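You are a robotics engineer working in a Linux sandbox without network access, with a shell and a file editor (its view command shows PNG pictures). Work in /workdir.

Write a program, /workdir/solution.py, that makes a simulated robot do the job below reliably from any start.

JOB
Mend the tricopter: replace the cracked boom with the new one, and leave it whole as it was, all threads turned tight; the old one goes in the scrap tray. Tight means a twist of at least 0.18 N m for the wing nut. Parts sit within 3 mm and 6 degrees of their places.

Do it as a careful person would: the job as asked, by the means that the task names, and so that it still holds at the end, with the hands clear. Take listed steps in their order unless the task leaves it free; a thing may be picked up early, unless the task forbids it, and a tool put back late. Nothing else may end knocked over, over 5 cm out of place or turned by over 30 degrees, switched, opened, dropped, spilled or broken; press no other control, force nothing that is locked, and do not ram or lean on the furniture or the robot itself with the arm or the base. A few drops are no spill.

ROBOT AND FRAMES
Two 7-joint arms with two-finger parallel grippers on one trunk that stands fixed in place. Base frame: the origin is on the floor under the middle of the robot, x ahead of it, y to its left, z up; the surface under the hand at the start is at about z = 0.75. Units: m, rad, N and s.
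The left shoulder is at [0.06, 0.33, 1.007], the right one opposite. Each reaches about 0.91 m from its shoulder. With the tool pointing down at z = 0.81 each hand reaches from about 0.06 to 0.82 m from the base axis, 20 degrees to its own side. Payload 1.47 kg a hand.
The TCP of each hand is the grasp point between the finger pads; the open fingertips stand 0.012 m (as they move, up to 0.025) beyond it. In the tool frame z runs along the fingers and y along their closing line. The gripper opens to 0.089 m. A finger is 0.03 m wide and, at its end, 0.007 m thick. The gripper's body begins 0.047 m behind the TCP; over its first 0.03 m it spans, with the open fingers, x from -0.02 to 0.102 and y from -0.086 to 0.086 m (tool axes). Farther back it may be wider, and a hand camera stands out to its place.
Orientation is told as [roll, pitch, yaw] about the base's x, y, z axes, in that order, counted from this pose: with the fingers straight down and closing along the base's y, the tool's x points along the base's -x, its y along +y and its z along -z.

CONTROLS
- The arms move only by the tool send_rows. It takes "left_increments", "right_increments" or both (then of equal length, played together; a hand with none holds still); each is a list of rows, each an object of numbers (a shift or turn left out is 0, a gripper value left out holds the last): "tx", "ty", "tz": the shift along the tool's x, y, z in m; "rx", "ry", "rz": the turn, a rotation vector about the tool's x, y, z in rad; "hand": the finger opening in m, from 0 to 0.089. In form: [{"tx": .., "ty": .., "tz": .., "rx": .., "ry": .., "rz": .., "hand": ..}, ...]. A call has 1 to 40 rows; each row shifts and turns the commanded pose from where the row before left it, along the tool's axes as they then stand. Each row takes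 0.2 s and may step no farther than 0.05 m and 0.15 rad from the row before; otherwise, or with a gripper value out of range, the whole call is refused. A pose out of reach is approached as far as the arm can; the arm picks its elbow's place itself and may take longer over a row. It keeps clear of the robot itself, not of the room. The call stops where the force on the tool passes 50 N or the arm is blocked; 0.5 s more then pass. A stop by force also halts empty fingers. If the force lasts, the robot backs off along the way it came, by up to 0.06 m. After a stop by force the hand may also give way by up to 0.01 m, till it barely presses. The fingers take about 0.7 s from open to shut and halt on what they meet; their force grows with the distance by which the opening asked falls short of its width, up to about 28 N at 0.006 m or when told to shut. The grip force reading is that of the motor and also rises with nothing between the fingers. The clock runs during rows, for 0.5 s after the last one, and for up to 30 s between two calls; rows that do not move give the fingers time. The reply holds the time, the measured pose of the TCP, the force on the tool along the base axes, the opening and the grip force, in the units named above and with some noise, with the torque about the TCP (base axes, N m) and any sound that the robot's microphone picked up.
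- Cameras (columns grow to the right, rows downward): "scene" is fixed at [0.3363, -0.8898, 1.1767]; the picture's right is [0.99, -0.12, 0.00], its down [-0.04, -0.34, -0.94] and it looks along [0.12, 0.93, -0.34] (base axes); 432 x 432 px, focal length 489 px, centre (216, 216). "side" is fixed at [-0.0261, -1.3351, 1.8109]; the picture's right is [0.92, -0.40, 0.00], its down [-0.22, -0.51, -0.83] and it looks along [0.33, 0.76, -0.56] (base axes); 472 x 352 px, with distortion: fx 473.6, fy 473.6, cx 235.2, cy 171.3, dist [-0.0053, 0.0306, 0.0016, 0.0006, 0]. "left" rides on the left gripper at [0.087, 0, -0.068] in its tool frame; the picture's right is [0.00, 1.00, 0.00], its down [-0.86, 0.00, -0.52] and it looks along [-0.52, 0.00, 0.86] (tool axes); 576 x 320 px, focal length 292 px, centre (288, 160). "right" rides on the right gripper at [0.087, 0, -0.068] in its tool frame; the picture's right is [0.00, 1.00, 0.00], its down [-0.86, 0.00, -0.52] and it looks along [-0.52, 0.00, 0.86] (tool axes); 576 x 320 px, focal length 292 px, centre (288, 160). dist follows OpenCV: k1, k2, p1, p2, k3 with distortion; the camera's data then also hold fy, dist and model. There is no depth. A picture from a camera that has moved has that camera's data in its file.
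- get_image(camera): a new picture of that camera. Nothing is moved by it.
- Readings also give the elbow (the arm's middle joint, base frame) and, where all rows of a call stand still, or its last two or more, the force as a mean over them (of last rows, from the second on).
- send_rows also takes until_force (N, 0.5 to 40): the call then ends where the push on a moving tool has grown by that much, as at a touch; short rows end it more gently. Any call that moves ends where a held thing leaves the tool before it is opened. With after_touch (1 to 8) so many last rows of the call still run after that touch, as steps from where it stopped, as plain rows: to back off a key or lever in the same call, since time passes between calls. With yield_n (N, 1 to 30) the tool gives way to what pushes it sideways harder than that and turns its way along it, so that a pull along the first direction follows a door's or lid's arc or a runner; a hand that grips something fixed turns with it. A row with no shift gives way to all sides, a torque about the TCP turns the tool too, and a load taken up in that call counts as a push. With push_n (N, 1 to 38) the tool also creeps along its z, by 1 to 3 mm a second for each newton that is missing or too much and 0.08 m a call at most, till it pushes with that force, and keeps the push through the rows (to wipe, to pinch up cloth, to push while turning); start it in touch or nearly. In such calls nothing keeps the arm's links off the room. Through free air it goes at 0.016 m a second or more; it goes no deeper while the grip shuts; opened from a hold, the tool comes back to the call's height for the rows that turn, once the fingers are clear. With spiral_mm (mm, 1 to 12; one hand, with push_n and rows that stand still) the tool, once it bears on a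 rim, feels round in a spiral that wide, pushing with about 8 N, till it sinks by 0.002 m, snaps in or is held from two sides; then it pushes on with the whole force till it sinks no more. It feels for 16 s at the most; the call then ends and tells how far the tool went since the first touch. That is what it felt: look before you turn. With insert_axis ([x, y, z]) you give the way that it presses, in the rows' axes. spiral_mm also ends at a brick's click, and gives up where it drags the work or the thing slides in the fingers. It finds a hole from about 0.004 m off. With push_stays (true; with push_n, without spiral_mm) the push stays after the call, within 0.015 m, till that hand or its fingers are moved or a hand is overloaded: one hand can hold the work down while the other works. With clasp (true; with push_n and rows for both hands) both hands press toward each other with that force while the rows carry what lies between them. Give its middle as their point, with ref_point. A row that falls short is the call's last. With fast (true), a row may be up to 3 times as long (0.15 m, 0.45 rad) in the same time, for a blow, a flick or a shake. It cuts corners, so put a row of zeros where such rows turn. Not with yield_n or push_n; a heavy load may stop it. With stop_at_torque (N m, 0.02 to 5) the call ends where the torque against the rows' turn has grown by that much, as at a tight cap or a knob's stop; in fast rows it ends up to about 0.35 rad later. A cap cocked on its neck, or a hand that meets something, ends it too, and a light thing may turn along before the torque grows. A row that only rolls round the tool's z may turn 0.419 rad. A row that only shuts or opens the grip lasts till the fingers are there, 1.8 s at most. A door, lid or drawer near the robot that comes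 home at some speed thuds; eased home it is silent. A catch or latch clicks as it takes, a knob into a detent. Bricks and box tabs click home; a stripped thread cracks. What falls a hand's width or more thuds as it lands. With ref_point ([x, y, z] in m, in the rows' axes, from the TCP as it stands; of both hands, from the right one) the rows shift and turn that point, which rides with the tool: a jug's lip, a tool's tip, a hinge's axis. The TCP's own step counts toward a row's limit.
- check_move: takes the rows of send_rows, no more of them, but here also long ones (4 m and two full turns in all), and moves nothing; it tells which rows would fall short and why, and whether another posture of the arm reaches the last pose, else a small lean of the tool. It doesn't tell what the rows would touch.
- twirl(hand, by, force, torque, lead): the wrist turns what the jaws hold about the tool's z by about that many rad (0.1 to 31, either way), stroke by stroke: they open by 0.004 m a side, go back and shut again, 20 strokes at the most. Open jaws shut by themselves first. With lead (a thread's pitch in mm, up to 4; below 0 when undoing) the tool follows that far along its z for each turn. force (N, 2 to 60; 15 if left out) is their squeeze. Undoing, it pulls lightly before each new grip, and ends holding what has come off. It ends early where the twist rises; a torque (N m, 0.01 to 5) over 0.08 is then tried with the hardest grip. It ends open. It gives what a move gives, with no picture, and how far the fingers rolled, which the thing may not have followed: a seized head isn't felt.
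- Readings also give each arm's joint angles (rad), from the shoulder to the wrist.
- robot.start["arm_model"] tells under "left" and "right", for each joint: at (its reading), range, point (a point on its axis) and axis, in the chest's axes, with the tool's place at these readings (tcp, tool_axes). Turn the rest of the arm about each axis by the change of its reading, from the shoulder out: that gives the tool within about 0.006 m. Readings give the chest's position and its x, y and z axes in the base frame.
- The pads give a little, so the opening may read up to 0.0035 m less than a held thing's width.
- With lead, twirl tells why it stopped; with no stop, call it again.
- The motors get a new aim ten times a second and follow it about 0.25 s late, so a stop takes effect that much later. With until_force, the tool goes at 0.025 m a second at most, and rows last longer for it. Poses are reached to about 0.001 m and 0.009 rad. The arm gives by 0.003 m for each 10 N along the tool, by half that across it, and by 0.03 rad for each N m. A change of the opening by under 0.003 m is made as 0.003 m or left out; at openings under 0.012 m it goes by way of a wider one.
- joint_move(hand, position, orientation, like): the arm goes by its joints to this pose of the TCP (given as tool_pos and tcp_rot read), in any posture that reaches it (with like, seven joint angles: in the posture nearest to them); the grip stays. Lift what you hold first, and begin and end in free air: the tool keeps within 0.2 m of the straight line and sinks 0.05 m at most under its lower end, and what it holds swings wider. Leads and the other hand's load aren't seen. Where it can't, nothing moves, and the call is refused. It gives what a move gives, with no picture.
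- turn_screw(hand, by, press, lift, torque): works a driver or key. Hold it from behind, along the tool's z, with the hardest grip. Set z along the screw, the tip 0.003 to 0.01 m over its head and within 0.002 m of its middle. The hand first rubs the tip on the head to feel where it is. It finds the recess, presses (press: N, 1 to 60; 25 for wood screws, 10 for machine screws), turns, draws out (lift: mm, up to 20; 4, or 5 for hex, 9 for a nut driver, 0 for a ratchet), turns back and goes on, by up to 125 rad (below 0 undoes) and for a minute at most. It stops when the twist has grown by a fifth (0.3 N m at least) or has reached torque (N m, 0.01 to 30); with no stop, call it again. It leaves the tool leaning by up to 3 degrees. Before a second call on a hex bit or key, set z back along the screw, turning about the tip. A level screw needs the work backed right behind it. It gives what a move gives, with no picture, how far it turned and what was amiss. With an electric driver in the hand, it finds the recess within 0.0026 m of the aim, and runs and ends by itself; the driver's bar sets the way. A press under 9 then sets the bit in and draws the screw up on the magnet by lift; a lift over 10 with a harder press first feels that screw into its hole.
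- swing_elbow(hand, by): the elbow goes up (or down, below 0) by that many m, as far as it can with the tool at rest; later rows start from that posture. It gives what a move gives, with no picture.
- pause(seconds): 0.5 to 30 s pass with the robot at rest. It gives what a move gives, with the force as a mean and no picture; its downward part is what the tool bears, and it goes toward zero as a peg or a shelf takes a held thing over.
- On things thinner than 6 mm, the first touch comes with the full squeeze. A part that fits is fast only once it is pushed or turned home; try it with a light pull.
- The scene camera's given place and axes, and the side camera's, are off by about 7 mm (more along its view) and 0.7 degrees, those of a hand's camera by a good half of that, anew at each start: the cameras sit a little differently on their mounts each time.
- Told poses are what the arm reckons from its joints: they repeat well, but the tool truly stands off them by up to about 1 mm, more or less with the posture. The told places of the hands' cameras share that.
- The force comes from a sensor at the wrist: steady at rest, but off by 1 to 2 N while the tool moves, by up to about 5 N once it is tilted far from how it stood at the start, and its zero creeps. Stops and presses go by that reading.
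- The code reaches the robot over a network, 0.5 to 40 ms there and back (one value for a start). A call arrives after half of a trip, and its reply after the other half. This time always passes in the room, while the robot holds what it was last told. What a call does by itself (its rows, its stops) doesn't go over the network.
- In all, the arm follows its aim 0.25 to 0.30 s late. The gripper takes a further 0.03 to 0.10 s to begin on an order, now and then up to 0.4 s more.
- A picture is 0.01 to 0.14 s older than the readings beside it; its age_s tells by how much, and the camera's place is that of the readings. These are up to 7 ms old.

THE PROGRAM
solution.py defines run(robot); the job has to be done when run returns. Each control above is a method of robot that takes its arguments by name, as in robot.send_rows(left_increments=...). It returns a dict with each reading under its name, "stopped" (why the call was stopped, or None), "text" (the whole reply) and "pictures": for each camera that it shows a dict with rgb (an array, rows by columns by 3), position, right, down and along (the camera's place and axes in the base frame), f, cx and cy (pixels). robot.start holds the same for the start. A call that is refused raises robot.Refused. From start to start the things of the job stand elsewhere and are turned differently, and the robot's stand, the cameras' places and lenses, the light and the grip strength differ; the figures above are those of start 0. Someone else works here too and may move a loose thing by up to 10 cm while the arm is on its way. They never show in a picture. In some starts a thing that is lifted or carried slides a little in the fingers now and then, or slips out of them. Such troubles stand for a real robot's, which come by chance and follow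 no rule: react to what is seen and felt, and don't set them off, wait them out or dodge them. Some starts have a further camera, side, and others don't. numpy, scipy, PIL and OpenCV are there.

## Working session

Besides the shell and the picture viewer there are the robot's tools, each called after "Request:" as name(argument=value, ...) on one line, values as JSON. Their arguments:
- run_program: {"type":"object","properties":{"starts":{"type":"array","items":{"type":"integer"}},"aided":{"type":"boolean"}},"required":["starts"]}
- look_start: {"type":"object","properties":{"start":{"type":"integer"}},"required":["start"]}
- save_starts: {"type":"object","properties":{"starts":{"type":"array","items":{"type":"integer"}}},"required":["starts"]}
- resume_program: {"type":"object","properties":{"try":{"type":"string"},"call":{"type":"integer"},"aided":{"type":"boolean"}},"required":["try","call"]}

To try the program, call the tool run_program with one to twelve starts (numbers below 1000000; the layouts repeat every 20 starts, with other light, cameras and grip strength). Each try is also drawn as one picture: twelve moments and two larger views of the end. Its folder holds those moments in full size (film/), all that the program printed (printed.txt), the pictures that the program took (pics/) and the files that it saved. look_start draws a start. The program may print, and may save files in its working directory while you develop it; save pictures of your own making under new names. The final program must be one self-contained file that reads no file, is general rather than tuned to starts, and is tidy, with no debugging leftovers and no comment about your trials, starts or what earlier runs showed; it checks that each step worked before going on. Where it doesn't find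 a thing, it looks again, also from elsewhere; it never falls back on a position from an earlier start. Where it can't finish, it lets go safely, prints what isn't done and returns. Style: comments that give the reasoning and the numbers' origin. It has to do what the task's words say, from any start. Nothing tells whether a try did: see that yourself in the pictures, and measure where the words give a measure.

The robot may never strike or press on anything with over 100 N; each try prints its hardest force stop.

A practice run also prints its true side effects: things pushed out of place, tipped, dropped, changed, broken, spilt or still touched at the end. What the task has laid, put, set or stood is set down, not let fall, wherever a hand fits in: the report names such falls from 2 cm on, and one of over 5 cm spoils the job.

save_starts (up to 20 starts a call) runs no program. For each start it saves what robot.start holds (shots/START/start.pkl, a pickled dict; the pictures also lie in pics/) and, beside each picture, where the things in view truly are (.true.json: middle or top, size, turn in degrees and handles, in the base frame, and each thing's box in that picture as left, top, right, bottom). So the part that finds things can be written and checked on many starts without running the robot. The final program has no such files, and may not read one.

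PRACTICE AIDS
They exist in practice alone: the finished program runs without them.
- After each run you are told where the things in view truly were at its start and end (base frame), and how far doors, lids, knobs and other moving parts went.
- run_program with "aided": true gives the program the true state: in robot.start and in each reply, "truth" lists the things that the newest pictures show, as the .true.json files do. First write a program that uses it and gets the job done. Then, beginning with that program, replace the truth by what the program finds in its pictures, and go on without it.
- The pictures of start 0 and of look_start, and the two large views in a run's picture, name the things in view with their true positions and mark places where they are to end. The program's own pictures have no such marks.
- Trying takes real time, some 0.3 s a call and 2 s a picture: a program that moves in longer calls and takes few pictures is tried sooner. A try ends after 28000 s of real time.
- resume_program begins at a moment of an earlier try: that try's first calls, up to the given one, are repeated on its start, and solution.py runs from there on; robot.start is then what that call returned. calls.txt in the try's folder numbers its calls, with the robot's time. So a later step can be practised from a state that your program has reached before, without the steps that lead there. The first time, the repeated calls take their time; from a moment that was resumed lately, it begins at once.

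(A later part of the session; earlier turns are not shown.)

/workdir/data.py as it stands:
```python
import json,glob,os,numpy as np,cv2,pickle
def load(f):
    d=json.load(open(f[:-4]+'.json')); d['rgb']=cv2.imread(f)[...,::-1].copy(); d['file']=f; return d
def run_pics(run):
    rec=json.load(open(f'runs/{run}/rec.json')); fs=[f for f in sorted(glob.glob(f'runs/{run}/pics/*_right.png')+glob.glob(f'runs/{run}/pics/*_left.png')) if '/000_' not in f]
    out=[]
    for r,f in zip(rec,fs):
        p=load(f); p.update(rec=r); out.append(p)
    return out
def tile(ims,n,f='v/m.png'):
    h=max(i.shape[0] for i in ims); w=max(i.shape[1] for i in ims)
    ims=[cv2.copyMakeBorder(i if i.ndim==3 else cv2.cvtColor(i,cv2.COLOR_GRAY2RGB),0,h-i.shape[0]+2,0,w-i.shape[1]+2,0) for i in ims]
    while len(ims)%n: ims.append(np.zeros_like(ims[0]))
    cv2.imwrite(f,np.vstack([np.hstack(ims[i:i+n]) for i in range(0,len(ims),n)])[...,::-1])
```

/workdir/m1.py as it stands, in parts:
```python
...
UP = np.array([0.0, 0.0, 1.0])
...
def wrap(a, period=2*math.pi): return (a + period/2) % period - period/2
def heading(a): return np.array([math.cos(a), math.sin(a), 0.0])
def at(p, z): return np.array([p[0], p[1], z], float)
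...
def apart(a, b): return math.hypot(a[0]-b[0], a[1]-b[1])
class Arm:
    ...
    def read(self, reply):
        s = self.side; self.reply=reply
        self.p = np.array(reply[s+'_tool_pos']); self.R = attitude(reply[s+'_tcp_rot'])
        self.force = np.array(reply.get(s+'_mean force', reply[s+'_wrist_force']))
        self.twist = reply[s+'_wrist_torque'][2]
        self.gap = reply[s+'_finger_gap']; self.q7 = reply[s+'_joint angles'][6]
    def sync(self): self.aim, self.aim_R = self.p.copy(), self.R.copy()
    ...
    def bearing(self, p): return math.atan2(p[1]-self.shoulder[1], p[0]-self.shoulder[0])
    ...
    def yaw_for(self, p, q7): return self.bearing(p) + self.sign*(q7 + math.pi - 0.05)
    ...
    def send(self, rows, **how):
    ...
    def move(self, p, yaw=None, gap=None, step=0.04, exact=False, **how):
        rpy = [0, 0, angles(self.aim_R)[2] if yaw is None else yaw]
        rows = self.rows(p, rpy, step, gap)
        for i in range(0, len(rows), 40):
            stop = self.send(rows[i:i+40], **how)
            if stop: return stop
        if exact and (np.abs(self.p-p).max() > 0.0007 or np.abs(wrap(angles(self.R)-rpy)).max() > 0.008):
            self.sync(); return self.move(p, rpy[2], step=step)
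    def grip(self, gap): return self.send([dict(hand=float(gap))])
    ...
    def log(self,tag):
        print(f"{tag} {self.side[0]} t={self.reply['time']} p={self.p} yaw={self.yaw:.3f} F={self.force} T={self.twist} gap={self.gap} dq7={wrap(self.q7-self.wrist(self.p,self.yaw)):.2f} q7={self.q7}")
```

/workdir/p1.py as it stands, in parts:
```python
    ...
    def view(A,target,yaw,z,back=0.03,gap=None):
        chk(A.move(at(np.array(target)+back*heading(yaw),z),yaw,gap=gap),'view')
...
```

View /workdir/v/m.png

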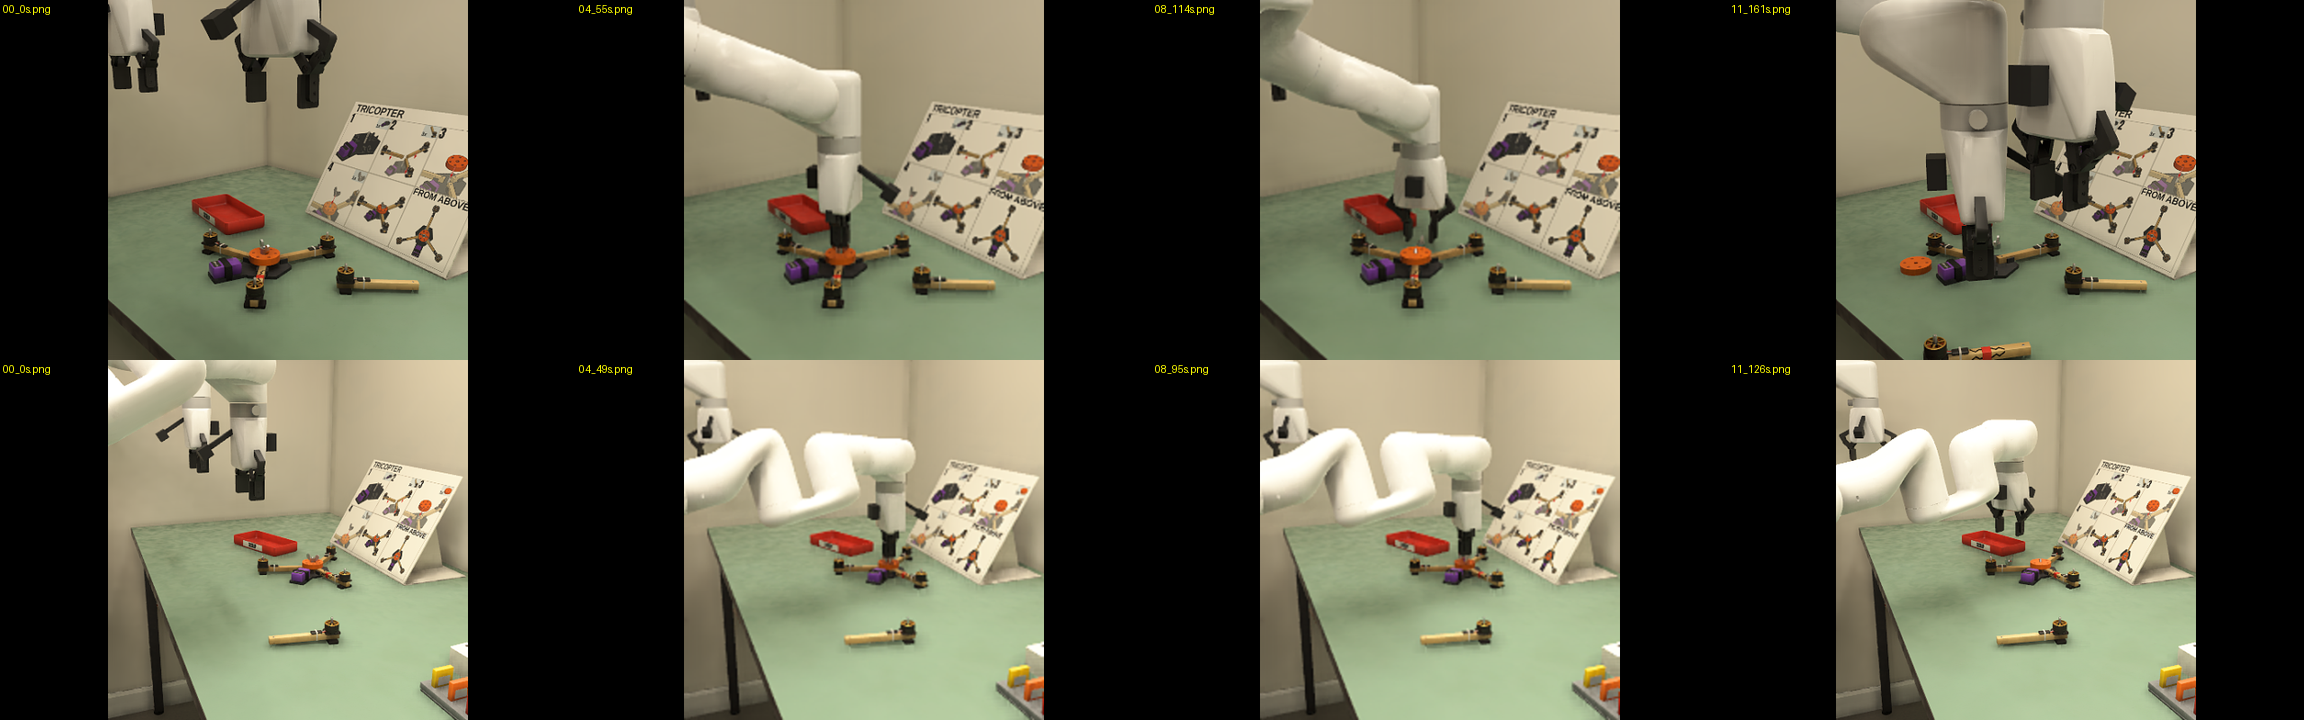

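```bash
cd /workdir && cat > e11.py <<'EOF'
import builtins
def print(*a):
    with open('log.txt','a') as f: builtins.print(*a,file=f)
def run(robot):
    R=Arm(robot,'right'); L=Arm(robot,'left')
    def pic():
        o=robot.get_image(camera='right'); T=[t for t in o['truth'] if 'centre' in t]
        print('   ',' '.join(f"{t['name'][-4:]}{t['centre'][:2] if t['name'][-3:] in('nut',) else ''}{t['yaw']:.0f}" for t in T if t['name'][-4:] in(' hub','disc','boom',' nut'))); return {t['name']:t for t in T}
    def elbow(A):
        q=A.reply[A.side+'_joint angles']; t=A.reply['time']; p=A.p
        o=robot.swing_elbow(hand=A.side,by=0.3); A.read(o); print('elbow',q,'->',o[A.side+'_joint angles'],round(o['time']-t,1),A.p-p,o['stopped'],o['text'][:0])
    nut=[t for t in robot.start['truth'] if t['name']=='wing nut'][0]; h=at(nut['centre'],0); y=math.radians(nut['yaw'])
    elbow(L); L.move([0.28,0.38,1.0],L.yaw_for([0.28,0.38],-2.0)); elbow(L); R.read(L.reply); elbow(R)
    y0=R.yaw_for(h,1.0); y=y0+wrap(y-y0,math.pi)
    R.move(at(h,0.88),y,gap=0.045); elbow(R); h=at(pic()['wing nut']['centre'],0)
    R.move(at(h,0.817),exact=True); R.send([{}]*3); f0=R.force.copy(); R.grip(0); R.log('pinch')
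    def shift(d,n=1): return [dict(zip(('tx','ty','tz'),map(float,R.aim_R.T@d/n)))]*n
    def raw(rows,**k):
        o=robot.send_rows(right_increments=rows,**k); R.read(o)
        for r in rows:
            R.aim = R.aim + R.aim_R @ [r.get(k, 0) for k in ('tx','ty','tz')]
            R.aim_R = R.aim_R @ Rotation.from_rotvec([r.get(k, 0) for k in ('rx','ry','rz')]).as_matrix()
        return o['stopped']
    base=R.aim.copy(); out=heading(R.bearing(h))
    d=-0.004*UP-0.001*out
    for i in range(5):
        raw(shift(base+d-R.aim,2)+[{}]*3); F=R.force-f0; print('bear',d*1000,F,(R.p-base)*1000)
        d=d+np.array([0.0002*F[0],0.0002*F[1],-0.0004*(15-F[2])])
    d=R.aim-base
    pic()
    def stroke(sg,n=8,**k):
        s=raw([dict(rz=sg*math.pi/n)]*n+[{}]*2,**k); print('turn',R.force-f0,R.twist,(R.p-base)*1000,R.reply['time'],R.q7,s); return s
    raw([dict(rz=-0.1)]*5)
    for k in range(10):
        if k: stroke(-1)
        raw(shift(base-R.aim,2)+[dict(hand=0.045)]); 
        if k%3==0: pic()
        yy=R.yaw; y0=R.yaw_for(h,math.pi/2); base=base+0.0005*UP*(k>0)
        R.move(base,y0+wrap(yy-y0,math.pi)); print('   open',(R.p-base)*1000,end:='')
        raw([dict(hand=0.0)]+shift(d,2))
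    for k in range(14):
        s=stroke(1) if k<8 else stroke(1,24,stop_at_torque=0.27)
        if s: break
        raw(shift(base-R.aim,2)+[dict(hand=0.045)]); 
        if k%3==0: pic()
        yy=R.yaw; y0=R.yaw_for(h,-math.pi/2); base=base-0.0005*UP*(base[2]>0.8172)
        R.move(base,y0+wrap(yy-y0,math.pi)); 
        raw([dict(hand=0.0)]+shift(d*(1.4 if k>=7 else 1),2))
    R.sync(); raw([{}]*3); R.log('end'); R.grip(0.045); R.move(at(R.p,0.87)); pic()
EOF
cat m1.py e11.py > solution.py
```

```text
(no output)
```

Request:
run_program(starts=[11,2], aided=true)

```text
start 11: the program crashed; ended at 141 s after 65 calls; force stops 0; side effects: none; picture: runs/016_start11/film.png
truly, at the start (base frame, m): tricopter hub middle [0.684, -0.109, 0.769], turned -48.0 degrees; boom middle [0.521, -0.454, 0.774], turned -11.0 degrees; boom middle [0.765, -0.036, 0.774], turned 42.0 degrees; boom middle [0.63, -0.064, 0.774], turned 162.0 degrees; clamp disc middle [0.705, -0.089, 0.774], turned -48.0 degrees; wing nut middle [0.705, -0.089, 0.791], turned -48.0 degrees; cracked boom middle [0.722, -0.167, 0.774], turned -78.0 degrees; tri scrap top [0.666, 0.182, 0.754], turned -68.0 degrees; scrap tray middle [0.666, 0.182, 0.765], turned -68.0 degrees
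truly, at the end (base frame, m): tricopter hub middle [0.683, -0.11, 0.769], turned -49.0 degrees; boom middle [0.521, -0.454, 0.774], turned -11.0 degrees; boom middle [0.765, -0.038, 0.774], turned 41.0 degrees; boom middle [0.629, -0.065, 0.774], turned 162.0 degrees; clamp disc middle [0.705, -0.09, 0.774], turned -49.0 degrees; wing nut middle [0.705, -0.09, 0.795], turned 1.0 degrees; cracked boom middle [0.721, -0.169, 0.774], turned -78.0 degrees; tri scrap top [0.666, 0.182, 0.754], turned -68.0 degrees; leaflet middle [0.973, -0.055, 0.883], turned -91.0 degrees; scrap tray middle [0.666, 0.182, 0.765], turned -68.0 degrees
Traceback (most recent call last):
  File "solution.py", line 121, in run
    R.move(base,y0+wrap(yy-y0,math.pi));
    ~~~~~~^^^^^^^^^^^^^^^^^^^^^^^^^^^^^
  File "solution.py", line 67, in move
    stop = self.send(rows[i:i+40], **how)
  File "solution.py", line 61, in send
    raise Trouble('fell short')
<run_path>.Trouble: fell short

start 2: the program crashed; ended at 142 s after 64 calls; force stops 0; side effects: tri nut is still touched; picture: runs/016_start2/film.png
truly, at the start (base frame, m): tricopter hub middle [0.476, -0.065, 0.769], turned -107.0 degrees; boom middle [0.585, -0.264, 0.774], turned 135.0 degrees; boom middle [0.58, -0.097, 0.774], turned -17.0 degrees; boom middle [0.486, 0.004, 0.774], turned 103.0 degrees; clamp disc middle [0.504, -0.074, 0.774], turned -107.0 degrees; wing nut middle [0.504, -0.074, 0.791], turned -107.0 degrees; cracked boom middle [0.446, -0.128, 0.774], turned -137.0 degrees; tri scrap top [0.609, 0.187, 0.754], turned -100.0 degrees; scrap tray middle [0.609, 0.187, 0.765], turned -100.0 degrees
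truly, at the end (base frame, m): tricopter hub middle [0.472, -0.065, 0.769], turned -107.0 degrees; boom middle [0.585, -0.264, 0.774], turned 135.0 degrees; boom middle [0.575, -0.1, 0.774], turned -20.0 degrees; boom middle [0.484, 0.004, 0.774], turned 101.0 degrees; clamp disc middle [0.5, -0.074, 0.774], turned -107.0 degrees; wing nut middle [0.5, -0.074, 0.796], turned -53.0 degrees; cracked boom middle [0.442, -0.129, 0.774], turned -136.0 degrees; tri scrap top [0.609, 0.187, 0.754], turned -100.0 degrees; scrap tray middle [0.609, 0.187, 0.765], turned -100.0 degrees; leaflet middle [0.832, -0.135, 0.883], turned -100.0 degrees
Traceback (most recent call last):
  File "solution.py", line 121, in run
    R.move(base,y0+wrap(yy-y0,math.pi));
    ~~~~~~^^^^^^^^^^^^^^^^^^^^^^^^^^^^^
  File "solution.py", line 67, in move
    stop = self.send(rows[i:i+40], **how)
  File "solution.py", line 61, in send
    raise Trouble('fell short')
<run_path>.Trouble: fell short
```

```bash
cd /workdir; cut -c1-170 runs/016_start11/log.txt | grep -v '  open'; echo; cut -c1-170 runs/016_start2/log.txt | grep -v -E '^turn|  open'
```

```text
elbow [0.478, -0.086, 0.045, 1.979, 0.003, 1.248, -2.62] -> [0.478, -0.086, 0.047, 1.979, 0.003, 1.248, -2.62] 0.9 [0.     0.0001 0.    ] None 
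elbow [-0.017, -0.93, -0.148, 2.651, -0.115, 1.421, -1.908] -> [-0.016, -0.929, -0.147, 2.649, -0.117, 1.421, -1.908] 0.8 [ 0.0002 -0.0002  0.    ] None 
elbow [1.836, -0.82, -1.216, 2.019, -0.757, 1.503, -2.314] -> [1.335, -0.283, -1.019, 2.07, -0.255, 1.232, -2.717] 1.4 [ 0.     -0.0002  0.    ] None 
elbow [0.798, 1.133, -1.066, 0.911, 0.925, 1.487, 0.864] -> [0.586, 0.946, -0.468, 0.946, 0.391, 1.323, 1.031] 1.4 [0.0007 0.0001 0.0005] None 
     hub-48 boom-11 boom42 boom162 disc-48  nut[0.705, -0.089]-48 boom-78
pinch r t=17.9 p=[ 0.705  -0.0891  0.817 ] yaw=2.300 F=[-0.32 -0.28  0.03] T=-0.01 gap=0.0041 dq7=-0.22 q7=1.025
bear [-0.9367 -0.35   -4.    ] [-0.4  -1.14  4.9 ] [ 0.  -0.1  0. ]
bear [-1.0167 -0.578  -8.04  ] [-1.96 -1.02  9.63] [ 0.  -0.1 -0.1]
bear [ -1.4087  -0.782  -10.188 ] [-3.59 -1.55 12.36] [ 0.  -0.1 -0.1]
bear [ -2.1267  -1.092  -11.244 ] [-2.14 -1.72 13.14] [-0.1 -0.1 -0.1]
bear [ -2.5547  -1.436  -11.988 ] [-1.89 -0.89 14.01] [-0.1 -0.2 -0.1]
     hub-48 boom-11 boom42 boom162 disc-48  nut[0.705, -0.089]-48 boom-78
     hub-48 boom-11 boom42 boom162 disc-48  nut[0.705, -0.089]-20 boom-78
turn [-0.05 -0.65 12.94] -0.03 [ 0.5 -0.8  0.1] 33.6 -2.344 None
turn [ 0.11 -0.44 12.86] -0.02 [ 0.5 -0.5 -0.2] 44.4 -2.347 None
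turn [-1.06 -1.11 16.04] -0.03 [ 0.6 -0.3  0.9] 55.3 -2.34 None
     hub-48 boom-11 boom42 boom162 disc-48  nut[0.705, -0.089]160 boom-78
turn [-0.26  0.   15.78] -0.01 [0.7 0.  0.5] 66.1 -2.34 None
turn [-1.17 -1.04 15.91] -0.02 [ 0.5 -0.4  0.5] 77.1 -2.321 None
turn [-3.01 -0.87 16.48] -0.03 [ 0.1  0.1 -0.1] 87.9 -2.313 None
     hub-47 boom-11 boom42 boom161 disc-48  nut[0.705, -0.089]-20 boom-78
turn [-0.63 -1.09 13.18] -0.02 [ 0.2  0.  -3.3] 98.8 -2.314 None
turn [-2.1  -0.43 13.62] -0.02 [-0.5  0.3 -3.6] 109.5 -2.3 None
turn [-4.   -1.47 15.06] -0.03 [-0.5  0.1 -4. ] 120.3 -2.309 None
     hub-47 boom-11 boom41 boom162 disc-48  nut[0.705, -0.089]157 boom-78
turn [ 1.65 -3.25  8.88] 0.04 [-0.4 -4.7 -9.5] 131.3 3.058 None
     hub-49 boom-11 boom41 boom162 disc-49  nut[0.705, -0.09]1 boom-78
short [ 0.7043 -0.0881  0.817 ] [ 0.705  -0.089   0.8211] [ 0.    0.   -0.74] [ 0.      0.     -1.1049] -2.477

elbow [1.061, -0.37, -0.38, 2.063, -0.136, 1.426, -2.417] -> [1.061, -0.37, -0.38, 2.063, -0.136, 1.426, -2.417] 0.9 [0.0001 0.0001 0.0001] None 
elbow [0.913, -0.592, -0.344, 2.288, -0.192, 1.419, -2.126] -> [0.663, -0.555, -0.161, 2.29, -0.086, 1.4, -2.238] 1.1 [0.0003 0.     0.0004] None 
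elbow [1.358, -0.635, -0.764, 2.096, -0.424, 1.538, -2.426] -> [0.864, -0.459, -0.443, 2.115, -0.192, 1.45, -2.656] 1.3 [-0.0003  0.0005  0.0003] None 
elbow [0.627, 0.243, -0.108, 2.002, 0.031, 0.901, 2.367] -> [0.625, 0.241, -0.108, 2.004, 0.031, 0.901, 2.363] 0.8 [-0.0001  0.      0.0003] None 
     hub-107 boom135 boom-17 boom103 disc-107  nut[0.504, -0.074]-107 boom-137
pinch r t=17.3 p=[ 0.5034 -0.0741  0.8169] yaw=1.279 F=[ 0.24 -0.04  0.09] T=0.0 gap=0.004 dq7=-0.10 q7=2.335
bear [-0.8663 -0.4995 -4.    ] [-1.83 -0.53  6.78] [-0.6 -0.1 -0.1]
bear [-1.2323 -0.6055 -7.288 ] [-3.4  -2.74 12.29] [-0.6 -0.1 -0.1]
bear [-1.9123 -1.1535 -8.372 ] [-2.45 -1.68 13.2 ] [-0.6 -0.1 -0.1]
bear [-2.4023 -1.4895 -9.092 ] [-1.93 -0.94 14.29] [-0.7 -0.1 -0.2]
bear [-2.7883 -1.6775 -9.376 ] [-1.74 -0.79 14.17] [-0.7 -0.1 -0.2]
     hub-107 boom135 boom-17 boom103 disc-107  nut[0.504, -0.074]-107 boom-137
     hub-107 boom135 boom-17 boom103 disc-107  nut[0.504, -0.074]-78 boom-137
     hub-107 boom135 boom-17 boom103 disc-107  nut[0.504, -0.074]101 boom-137
     hub-107 boom135 boom-18 boom104 disc-107  nut[0.507, -0.073]-79 boom-138
     hub-106 boom135 boom-17 boom102 disc-107  nut[0.503, -0.074]101 boom-137
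     hub-108 boom135 boom-20 boom101 disc-107  nut[0.5, -0.074]-9 boom-136
short [ 0.4996 -0.0742  0.8135] [ 0.504  -0.074   0.8211] [-0.002  0.    -0.964] [ 0.      0.     -2.1336] -2.456
```

```bash
cd /workdir; cut -c1-120 runs/016_start2/log.txt | grep -E '^turn|  open'; grep '  open' runs/016_start11/log.txt
```

```text
   open [-0.4 -0.2 -0.2] 
turn [-2.92 -0.16 16.32] -0.04 [-0.8  0.8  0. ] 33.4 -1.086 None
   open [-0.1 -0.1 -0.5] 
turn [-1.49 -0.49 15.72] -0.04 [-0.7  0.5 -0.4] 44.5 -1.079 None
   open [-1.  -0.1 -1.6] 
turn [-3.85 -2.56 19.13] -0.03 [-1.   0.4 -0.3] 55.5 -1.066 None
   open [-0.8 -0.2 -2.4] 
turn [-2.82 -1.34 17.82] -0.04 [0.  0.7 0. ] 66.5 -1.058 None
   open [-0.6  0.  -2.2] 
turn [-3.15 -2.14 20.35] -0.04 [-0.4  0.3 -0.3] 77.4 -1.054 None
   open [-0.6 -0.1 -2.5] 
turn [-3.17 -1.81 19.6 ] -0.04 [ 0.6  0.8 -0.3] 88.4 -1.031 None
   open [-0.6  0.8 -3.3] 
turn [-3.97 -2.26 22.46] -0.04 [ 0.3  0.2 -0.3] 99.3 -1.025 None
   open [-0.8 -0.3 -3.5] 
turn [-7.22 -0.3  23.03] -0.01 [-2.   2.7 -0.8] 110.3 -1.014 None
   open [-0.6 -0.5 -4.7] 
turn [-2.3   0.56 14.55] -0.03 [-1.   1.7 -4.7] 121.2 -1.004 None
   open [-0.4 -0.1 -5.3] 
turn [-1.83 -3.09  9.61] -0.02 [-2.9 -3.9 -8.7] 132.3 3.061 None
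   open [ 0.  -0.2  0. ] 
   open [ 0.1 -0.5 -0.3] 
   open [-0.4 -0.3 -1.6] 
   open [-0.1  0.  -1.5] 
   open [-0.1  0.5 -1.8] 
   open [ 0.3  0.  -2.7] 
   open [ 0.1  0.  -2.8] 
   open [ 0.   0.5 -3.5] 
   open [ 0.1 -0.2 -3.4] 
   open [ 0.4  0.4 -4.9] 
```

```bash
cd /workdir && cat > cs.py <<'EOF'
from data import *
from lay import layout
import math
def proj(p,P):
    d=np.array(P)-p['position']; z=d@np.array(p['along']); return np.array([p['cx']+p['f']*(d@np.array(p['right']))/z,p['cy']+p['f']*(d@np.array(p['down']))/z])
for n in range(20):
    s=pickle.load(open(f'shots/{n}/start.pkl','rb'))
    for c in ('right','left'):
        im=np.asarray(s['pictures'][c]['rgb']).astype(float); r,g,b=im.transpose(2,0,1)
        m=(g>1.05*r)&(g>1.05*b)&(g>50); t=np.median(im[m],0)
        N=im/t*100; r,g,b=N.transpose(2,0,1)
        def med(k): return np.median(N[k],0).round().astype(int) if k.sum()>10 else None
        if c=='right' or n%4==0: print(n,c[0],t.astype(int),round(m.mean(),2),'or',med((r>130)&(g/r>0.3)&(g/r<0.45)&(b/r<0.3)),'red',med((r>90)&(g/r<0.25)&(b/r<0.3)),'wood',med((r>110)&(g/r>0.55)&(g/r<0.72)&(b/r<0.55)),'white',med((r>125)&(b>110)&(g/r<0.88)&(g/r>0.7)),'pur',med((b>70)&(b>r)&(g<0.5*r)),'dk',med(im.max(2)<45), 'noise',round(np.median(np.abs(cv2.Laplacian(im[...,1],6)[m])),1))
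EOF
python3 cs.py
```

```text
0 r [156 178 144] 0.73 or [142  63  38] red [115  26  22] wood [128  80  60] white [140 117 126] pur [ 88  40 113] dk [20 17 17] noise 2.0
0 l [144 162 128] 0.71 or [151  55  40] red [115  21  16] wood [145  90  70] white [167 141 157] pur [ 99  48 130] dk [24 21 20] noise 2.0
1 r [145 164 133] 0.8 or [154  64  28] red [117  28  24] wood [127  84  64] white [149 124 136] pur [ 91  43 122] dk [24 21 21] noise 2.0
2 r [138 151 115] 0.75 or [157  66  34] red [122  29  25] wood [136  91  69] white [154 129 143] pur [ 88  41 123] dk [26 22 22] noise 2.0
3 r [130 148 118] 0.75 or [167  72  41] red [125  30  25] wood [140  93  69] white [165 139 153] pur [ 99  46 133] dk [25 21 21] noise 2.0
4 r [127 149 125] 0.78 or [155  64  30] red [115  26  22] wood [130  83  62] white [144 119 129] pur [ 89  42 119] dk [25 21 22] noise 2.0
4 l [118 141 116] 0.75 or [168  70  36] red [114  21  16] wood [138  89  67] white [146 120 132] pur [108  51 145] dk [29 24 26] noise 3.0
5 r [132 155 129] 0.77 or [151  63  31] red [125  28  24] wood [134  92  68] white [162 135 148] pur [ 85  39 114] dk [26 22 23] noise 3.0
6 r [148 164 129] 0.78 or [151  63  26] red [101  23  16] wood [133  91  67] white [144 122 131] pur [ 90  41 119] dk [23 20 19] noise 3.0
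7 r [145 165 134] 0.85 or [161  66  28] red [109  25  22] wood [134  85  65] white [156 130 143] pur [ 94  43 127] dk [26 22 23] noise 2.0
8 r [124 137 106] 0.81 or [152  61  27] red [115  26  22] wood [131  88  67] white [156 131 142] pur [ 87  39 120] dk [27 22 23] noise 4.0
8 l [112 123  91] 0.77 or [178  74  36] red [128  28  24] wood [145  93  69] white [158 130 148] pur [112  54 153] dk [32 26 26] noise 2.0
9 r [114 136 112] 0.77 or [154  64  37] red [125  27  23] wood [129  87  66] white [161 132 146] pur [ 90  43 121] dk [25 22 22] noise 4.0
10 r [141 157 120] 0.8 or [159  66  30] red [121  29  24] wood [135  84  64] white [155 129 142] pur [ 89  41 120] dk [26 23 22] noise 3.0
11 r [161 180 142] 0.83 or [151  64  28] red [120  28  23] wood [128  86  63] white [152 129 136] pur [ 96  45 127] dk [19 17 16] noise 3.0
12 r [136 151 119] 0.78 or [156  64  30] red [127  30  26] wood [136  92  67] white [158 132 146] pur [ 96  45 130] dk [25 21 21] noise 2.0
12 l [115 128  97] 0.65 or [203  84  43] red [117  18  11] wood [168 102  79] white [189 154 174] pur None dk [32 27 27] noise 2.0
13 r [139 160 130] 0.72 or [156  68  39] red [118  28  24] wood [130  87  65] white [153 129 140] pur [ 91  42 122] dk [25 22 22] noise 2.0
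14 r [127 144 115] 0.81 or [170  70  34] red [125  28  24] wood [140  90  70] white [169 140 153] pur [ 98  44 132] dk [26 22 22] noise 5.0
15 r [170 192 152] 0.76 or [144  60  36] red [126  31  26] wood [129  81  60] white [145 122 134] pur [ 98  47 129] dk [19 16 16] noise 4.0
16 r [109 129 102] 0.78 or [154  62  29] red [119  26  23] wood [137  93  70] white [158 131 145] pur [ 84  39 116] dk [24 21 21] noise 4.0
16 l [123 137 105] 0.67 or [146  54  37] red [115  19  13] wood [146  98  70] white [144 120 130] pur None dk [29 25 26] noise 2.0
17 r [149 173 147] 0.75 or [153  65  35] red [123  27  24] wood [130  82  62] white [158 131 141] pur [ 92  43 122] dk [21 18 18] noise 5.0
18 r [137 151 116] 0.76 or [158  64  29] red [119  26  22] wood [137  89  69] white [172 143 159] pur [ 91  43 125] dk [25 21 21] noise 5.0
19 r [129 138 104] 0.27 or [167  68  36] red [130  29  25] wood [143  92  69] white [178 146 165] pur [ 97  44 131] dk [30 23 24] noise 2.0/workdir/cs.py:13: RuntimeWarning: divide by zero encountered in divide
  if c=='right' or n%4==0: print(n,c[0],t.astype(int),round(m.mean(),2),'or',med((r>130)&(g/r>0.3)&(g/r<0.45)&(b/r<0.3)),'red',med((r>90)&(g/r<0.25)&(b/r<0.3)),'wood',med((r>110)&(g/r>0.55)&(g/r<0.72)&(b/r<0.55)),'white',med((r>125)&(b>110)&(g/r<0.88)&(g/r>0.7)),'pur',med((b>70)&(b>r)&(g<0.5*r)),'dk',med(im.max(2)<45), 'noise',round(np.median(np.abs(cv2.Laplacian(im[...,1],6)[m])),1))
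/workdir/cs.py:13: RuntimeWarning: invalid value encountered in divide
  if c=='right' or n%4==0: print(n,c[0],t.astype(int),round(m.mean(),2),'or',med((r>130)&(g/r>0.3)&(g/r<0.45)&(b/r<0.3)),'red',med((r>90)&(g/r<0.25)&(b/r<0.3)),'wood',med((r>110)&(g/r>0.55)&(g/r<0.72)&(b/r<0.55)),'white',med((r>125)&(b>110)&(g/r<0.88)&(g/r>0.7)),'pur',med((b>70)&(b>r)&(g<0.5*r)),'dk',med(im.max(2)<45), 'noise',round(np.median(np.abs(cv2.Laplacian(im[...,1],6)[m])),1))
```

```bash
cd /workdir && cat > v1.py <<'EOF'
import math
import cv2
import numpy as np
from scipy.optimize import least_squares
from scipy.spatial.transform import Rotation
from m1 import *
TABLE=0.75
class View:
    def __init__(self, picture, mount=np.zeros(6)):
        self.f, self.centre = picture['f'], np.array([picture['cx'], picture['cy']])
        self.told = np.array(picture['position']), np.array([picture[k] for k in ('right','down','along')]).T
        self.mount(mount)
        self.rgb = rgb = np.asarray(picture['rgb'], np.float32)
        r,g,b = rgb.transpose(2,0,1)
        green = (g > r) & (g > 1.05*b) & (g > 50)
        self.norm = n = rgb/np.median(rgb[green], 0)
        r,g,b = cv2.GaussianBlur(n,(0,0),0.7).transpose(2,0,1)+0.02
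        warm, blue = np.log(r/g), np.log(b/g)
        self.warm,self.blue=warm,blue
        self.table = (abs(warm)<0.09)&(abs(blue)<0.1)&(g>0.35)
        self.wood = (warm>0.3)&(warm<0.62)&(blue<-0.1)&(blue>-0.55)&(r>0.5)
        self.orange = (warm>0.62)&(blue<-0.2)&(blue< 0.1-0.45*warm)&(r>0.55)
        self.red = (warm>0.95)&~self.orange&(blue<0.2)&(r>0.45)
        self.purple = (blue>0.5)&(warm>0.3)
        self.dark = (np.maximum(r,b)<0.55)&~self.table
        self.pale = (warm>0.11)&(warm<0.3)&(abs(blue-0.08)<0.15)&~self.dark
    def mount(self, m):
        p, A = self.told
        self.eye = p + A@m[:3]; self.axes = A@Rotation.from_rotvec(m[3:]).as_matrix()
    def pixels(self, P):
        q = (np.asarray(P)-self.eye)@self.axes
        return self.centre + self.f*q[...,:2]/np.maximum(q[...,2:],0.01)
    def onto(self, uv, z):
        d = (np.asarray(uv,float)-self.centre)/self.f
        d = np.concatenate([d,np.ones_like(d[...,:1])],-1)@self.axes.T
        return self.eye + d*(z-self.eye[2])/np.minimum(d[...,2:],-0.05)
    def sample(self, layer, uv):
        uv=np.asarray(uv,np.float32); flat=uv.reshape(-1,uv.shape[-2],2)
        out=cv2.remap(np.asarray(layer,np.float32),flat[...,0],flat[...,1],cv2.INTER_LINEAR,borderValue=0)
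        return out.reshape(uv.shape[:-1]+layer.shape[2:])
    def plan(self, layer, centre, half, res):
        s=np.arange(-round(half/res),round(half/res)+1)*res
        P=np.stack([*np.meshgrid(centre[0]+s,centre[1]+s),np.full((len(s),)*2,centre[2])],-1)
        return self.sample(layer,self.pixels(P)),P
def classes(v):
    im=np.zeros(v.rgb.shape,np.uint8)+np.array([0,0,255],np.uint8)
    for k,c in (('table',(0,120,0)),('dark',(0,0,0)),('pale',(255,255,255)),('wood',(230,220,0)),('orange',(255,130,0)),('red',(255,0,0)),('purple',(200,0,255))): im[getattr(v,k)]=c
    return im
EOF
python3 - <<'EOF'
from data import *
from v1 import *
ims=[]
for run,tags in (('015_start7',('cal','slot','pnut')),('015_start11',('cal',)),('015_start13',('survey','disc'))):
    P=run_pics(run)
    for t in tags:
        p=[q for q in P if q['rec']['tag']==t][2 if t in('cal','survey') else 0]; ims+=[p['rgb'],classes(View(p))]
tile(ims,4)
EOF
```

```text
(no output)
```

View /workdir/v/m.png

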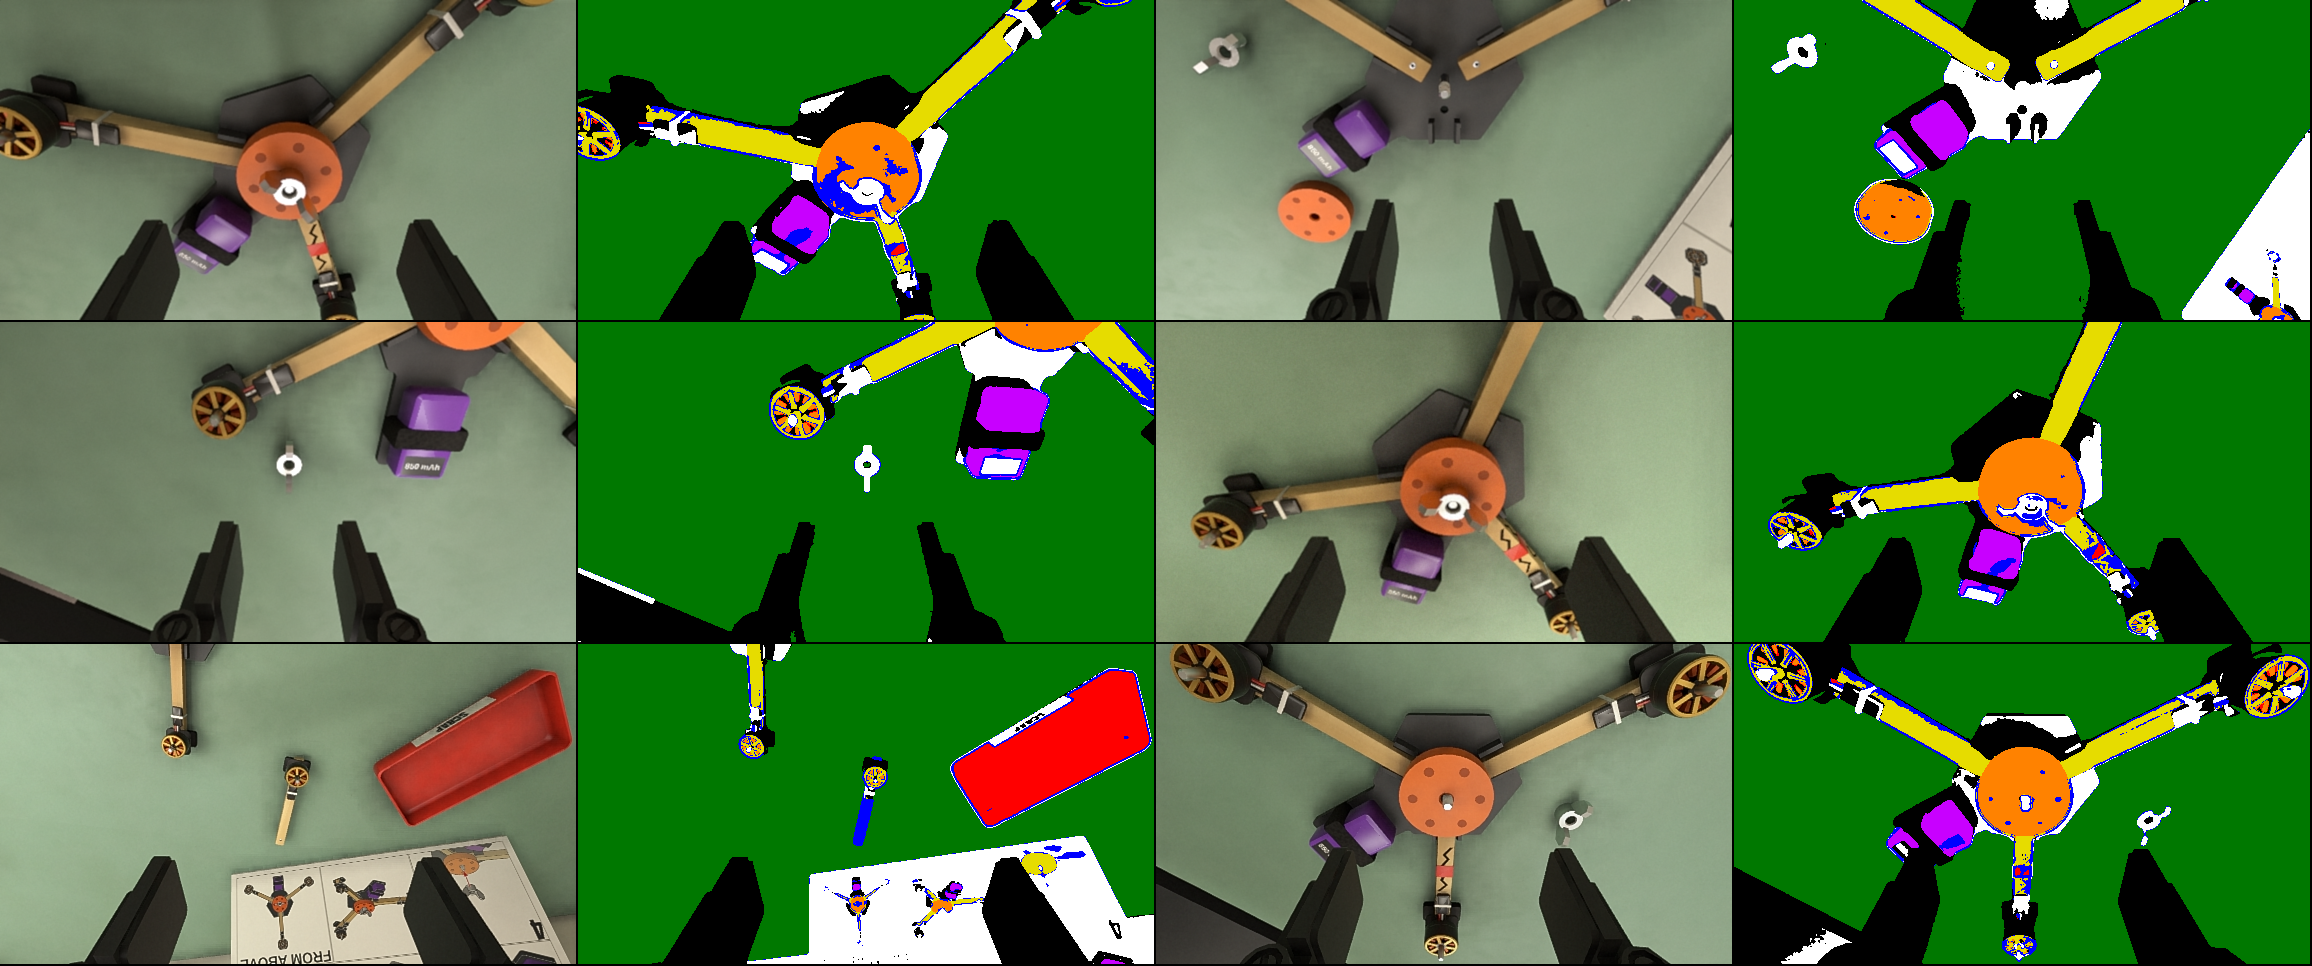

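```bash
cd /workdir && python3 - <<'EOF'
from data import *
from v1 import *
import glob
hs=[]
for run in ('014_start1','015_start2','015_start7','015_start11','015_start13'):
    H=np.zeros((100,120))
    for p in run_pics(run):
        v=View(p); W=cv2.GaussianBlur(v.norm,(0,0),0.7)/[1.2,1,1.09]; r,g,b=W.transpose(2,0,1)
        m=cv2.erode((r-b>0.08).astype('u1'),np.ones((5,5)))>0
        H+=np.histogram2d(((r-b)/r)[m],((g-b)/(r-b+1e-6))[m],bins=(100,120),range=((0,1),(-0.2,1)))[0]
    im=cv2.applyColorMap((np.log1p(H)/np.log1p(H.max())*255).astype('u1'),cv2.COLORMAP_INFERNO)[...,::-1]
    im=cv2.resize(im,None,fx=3,fy=3,interpolation=0).copy()
    for h in (0,0.2,0.4,0.6,0.8): cv2.line(im,(int((h+0.2)*300),0),(int((h+0.2)*300),300),(0,120,255),1)
    for s in (0.25,0.5,0.75): cv2.line(im,(0,int(s*300)),(360,int(s*300)),(0,120,255),1)
    hs.append(im)
tile(hs,5)
EOF
```

```text
(no output)
```

View /workdir/v/m.png

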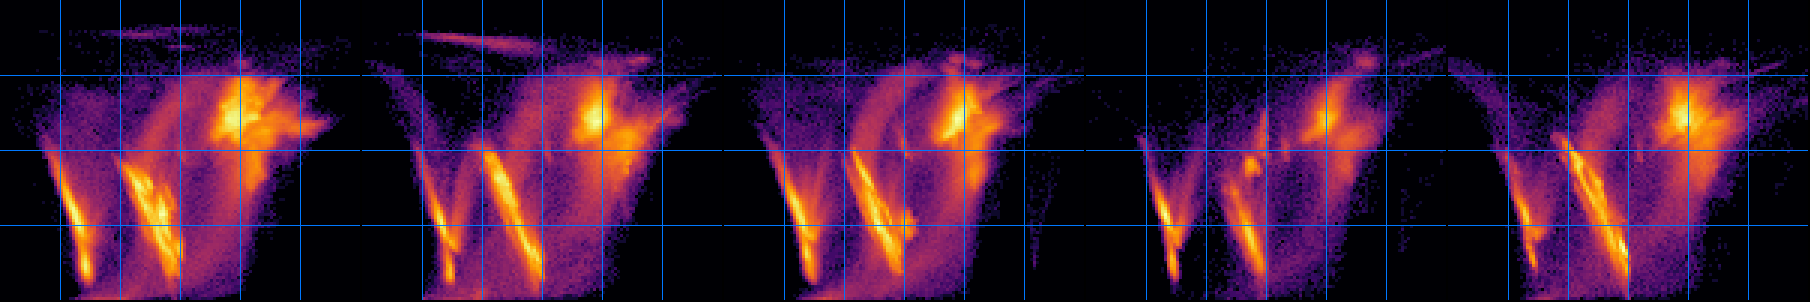

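```bash
cd /workdir && python3 - <<'EOF'
s=open('v1.py').read()
a=s.index("        self.norm = n ="); b=s.index("    def mount(")
s=s[:a]+'''        self.norm = n = rgb/(np.median(rgb[green], 0)*np.array([1.2,1,1.09],np.float32))
        r,g,b = cv2.GaussianBlur(n,(0,0),0.7).transpose(2,0,1)+0.01
        self.warm = n[...,0]-n[...,2]
        self.bright = n.mean(2)
        sat, hue = (r-b)/r, (g-b)/np.maximum(r-b,1e-3)
        self.green = (g-r)/np.maximum(g,0.3)/0.167
        self.table = (self.green>0.55)&(abs(b/g-0.917)<0.1)&(g>0.33)
        vivid = r-b>0.1
        self.wood = vivid&(sat>0.2)&(hue>0.46)&(hue<0.95)
        self.orange = vivid&(sat>0.42)&(hue<=0.46)&(hue>0.04+0.2*sat)
        self.red = vivid&(sat>0.42)&(hue<=0.04+0.2*sat)
        self.purple = (b>1.35*g)&(r>1.1*g)&(b>0.3)
        self.dark = (np.maximum(r,b)<0.6)&~self.table&~vivid&~self.purple
        self.pale = (abs(self.green)<0.55)&(abs(sat)<0.15)&(g>0.45)
'''+s[b:]
s+='''
DISC_R, DOT_R = 0.0275, 0.0195
def ring(centre, yaw, r=DOT_R, n=6):
    a = yaw + np.arange(n)*2*math.pi/n
    return np.asarray(centre) + r*np.stack([np.cos(a),np.sin(a),0*a],-1)
def blobs(mask, least):
    n, labels, stats, _ = cv2.connectedComponentsWithStats(mask.astype(np.uint8))
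    return [np.argwhere(labels==i)[:,::-1] for i in range(1,n) if stats[i,4]>=least]
def find_discs(view, top):
    found=[]
    for blob in blobs(view.orange,150):
        P=view.onto(blob,top); c=(P.min(0)+P.max(0))/2
        if not 0.035<np.ptp(P[:,:2],axis=0).max()<0.085: continue
        d=disc_dots(view,c)
        if d: found.append(d)
    return found
def disc_dots(view, near):
    res=0.0004
    red,P=view.plan(view.norm[...,0],near,0.042,res)
    own,_=view.plan(view.orange,near,0.042,res)
    red=cv2.GaussianBlur(red,(0,0),1.0)
    # a dot is darker than the orange all round it
    k=np.arange(12)*math.pi/6
    around=np.min([np.roll(red,(round(10*math.sin(a)),round(10*math.cos(a))),(0,1)) for a in k],0)
    inside=np.min([np.roll(own,(round(10*math.sin(a)),round(10*math.cos(a))),(0,1)) for a in k],0)
    dip=cv2.GaussianBlur(np.clip(1-red/np.maximum(around,0.1),0,0.3)*(inside>0.5)*cv2.dilate(own,np.ones((3,3))),(0,0),2.0)
    peaks=np.argwhere((dip==cv2.dilate(dip,np.ones((9,9))))&(dip>0.03))
    dots=[]
    for i,j in peaks:
        if min(i,j)<9 or max(i,j)>=len(red)-9: continue
        w=np.clip(around[i,j]-red[i-8:i+9,j-8:j+9],0,None); w=np.clip(w-0.35*w.max(),0,None)
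        if w.sum()>0: dots.append((w[...,None]*P[i-8:i+9,j-8:j+9]).sum((0,1))/w.sum())
    dots=np.array(dots)
    best=None
    for a in dots:
        for b in dots:
            for steps in (1,2,3):
                chord=2*DOT_R*math.sin(steps*math.pi/6)
                if abs(apart(a,b)-chord)>0.15*chord: continue
                u=(b-a); c=(a+b)/2+np.array([-u[1],u[0],0])/2/math.tan(steps*math.pi/6)
                if apart(c,near)>0.016: continue
                yaw=math.atan2(*(a-c)[1::-1])
                D=np.linalg.norm(ring(c,yaw,apart(a,c))[:,None]-dots[None],axis=2)
                hit=D.min(1)<0.002
                score=hit.sum()-100*D.min(1)[hit].sum()
                if best is None or score>best[0]: best=(score,c,yaw,np.flatnonzero(hit),dots[D.argmin(1)[hit]])
    if best is None or len(best[3])<4: return None
    _,c,yaw,idx,pts=best
    return dict(centre=c,yaw=yaw,idx=idx,uv=view.pixels(pts))
'''
open('v1.py','w').write(s)
EOF
cat > t1.py <<'EOF'
from data import *
from v1 import *
import time
RUNS=('014_start1','015_start2','015_start7','015_start11','015_start13')
def calib(P,freeR=False):
    obs=[]
    for p in P:
        if p['rec']['tag']!='cal': continue
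        v=View(p); d=find_discs(v,0.78)
        if d: obs.append((v,d[0]))
    y0=obs[0][1]['yaw']
    def f(x):
        out=[]
        for v,d in obs:
            v.mount(x[:6]); out.append((v.pixels(ring([x[6],x[7],0.78],x[8]+d['yaw']-y0-wrap(d['yaw']-y0,math.pi/3),x[9] if freeR else DOT_R)[d['idx']])-d['uv']).ravel())
        return np.concatenate(out+[x[:3]/0.004*0.3,x[3:6]/0.008*0.3])
    r=least_squares(f,np.r_[np.zeros(6),obs[0][1]['centre'][:2],y0,DOT_R],x_scale=0.01,loss='soft_l1',f_scale=0.5)
    return r.x,r.fun,obs
if __name__=='__main__':
  for run in RUNS:
    P=run_pics(run); t=time.time(); x,e,obs=calib(P,True)
    tr=[t for t in P[4]['rec']['truth'] if t['name']=='clamp disc'][0]
    print(run,[len(d['idx']) for v,d in obs],x[:3]*1000,x[3:6],x[6:8],tr['centre'],round(wrap(math.degrees(x[8])-tr['yaw'],60),1),round(x[9],5),'rms',e.std().round(2),np.abs(e).max().round(2),round(time.time()-t,1))
EOF
python3 t1.py
```

```text
014_start1 [6, 4, 5, 4, 5, 5] [-1.2197  1.5233 -3.4565] [-0.0006  0.0036  0.0028] [ 0.679  -0.2029] [0.679, -0.203, 0.774] -0.2 0.01987 rms 0.39 1.28 0.2
015_start2 [6, 4, 5, 4, 5, 5] [-2.3932 -1.1665  7.9892] [-0.0045 -0.0012  0.0013] [ 0.5038 -0.0737] [0.504, -0.074, 0.774] -0.5 0.01978 rms 0.39 1.43 0.1
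015_start7 [6, 6, 5, 6, 6] [-0.5208 -1.5095  0.5444] [-0.0031  0.0064  0.004 ] [0.67   0.0295] [0.669, 0.03, 0.774] 0.2 0.01942 rms 0.37 1.03 0.1
015_start11 [5, 5, 4, 5, 4, 6] [-3.4936  1.0469 -1.5982] [-0.0049 -0.0083 -0.0021] [ 0.705  -0.0892] [0.705, -0.089, 0.774] -0.2 0.0198 rms 0.32 1.12 0.1
015_start13 [6, 4, 5, 4, 5, 5] [-2.9785  1.9957 -1.8811] [ 0.004  -0.0004  0.0011] [ 0.4265 -0.0904] [0.427, -0.091, 0.774] -0.7 0.0198 rms 0.32 1.61 0.1
```

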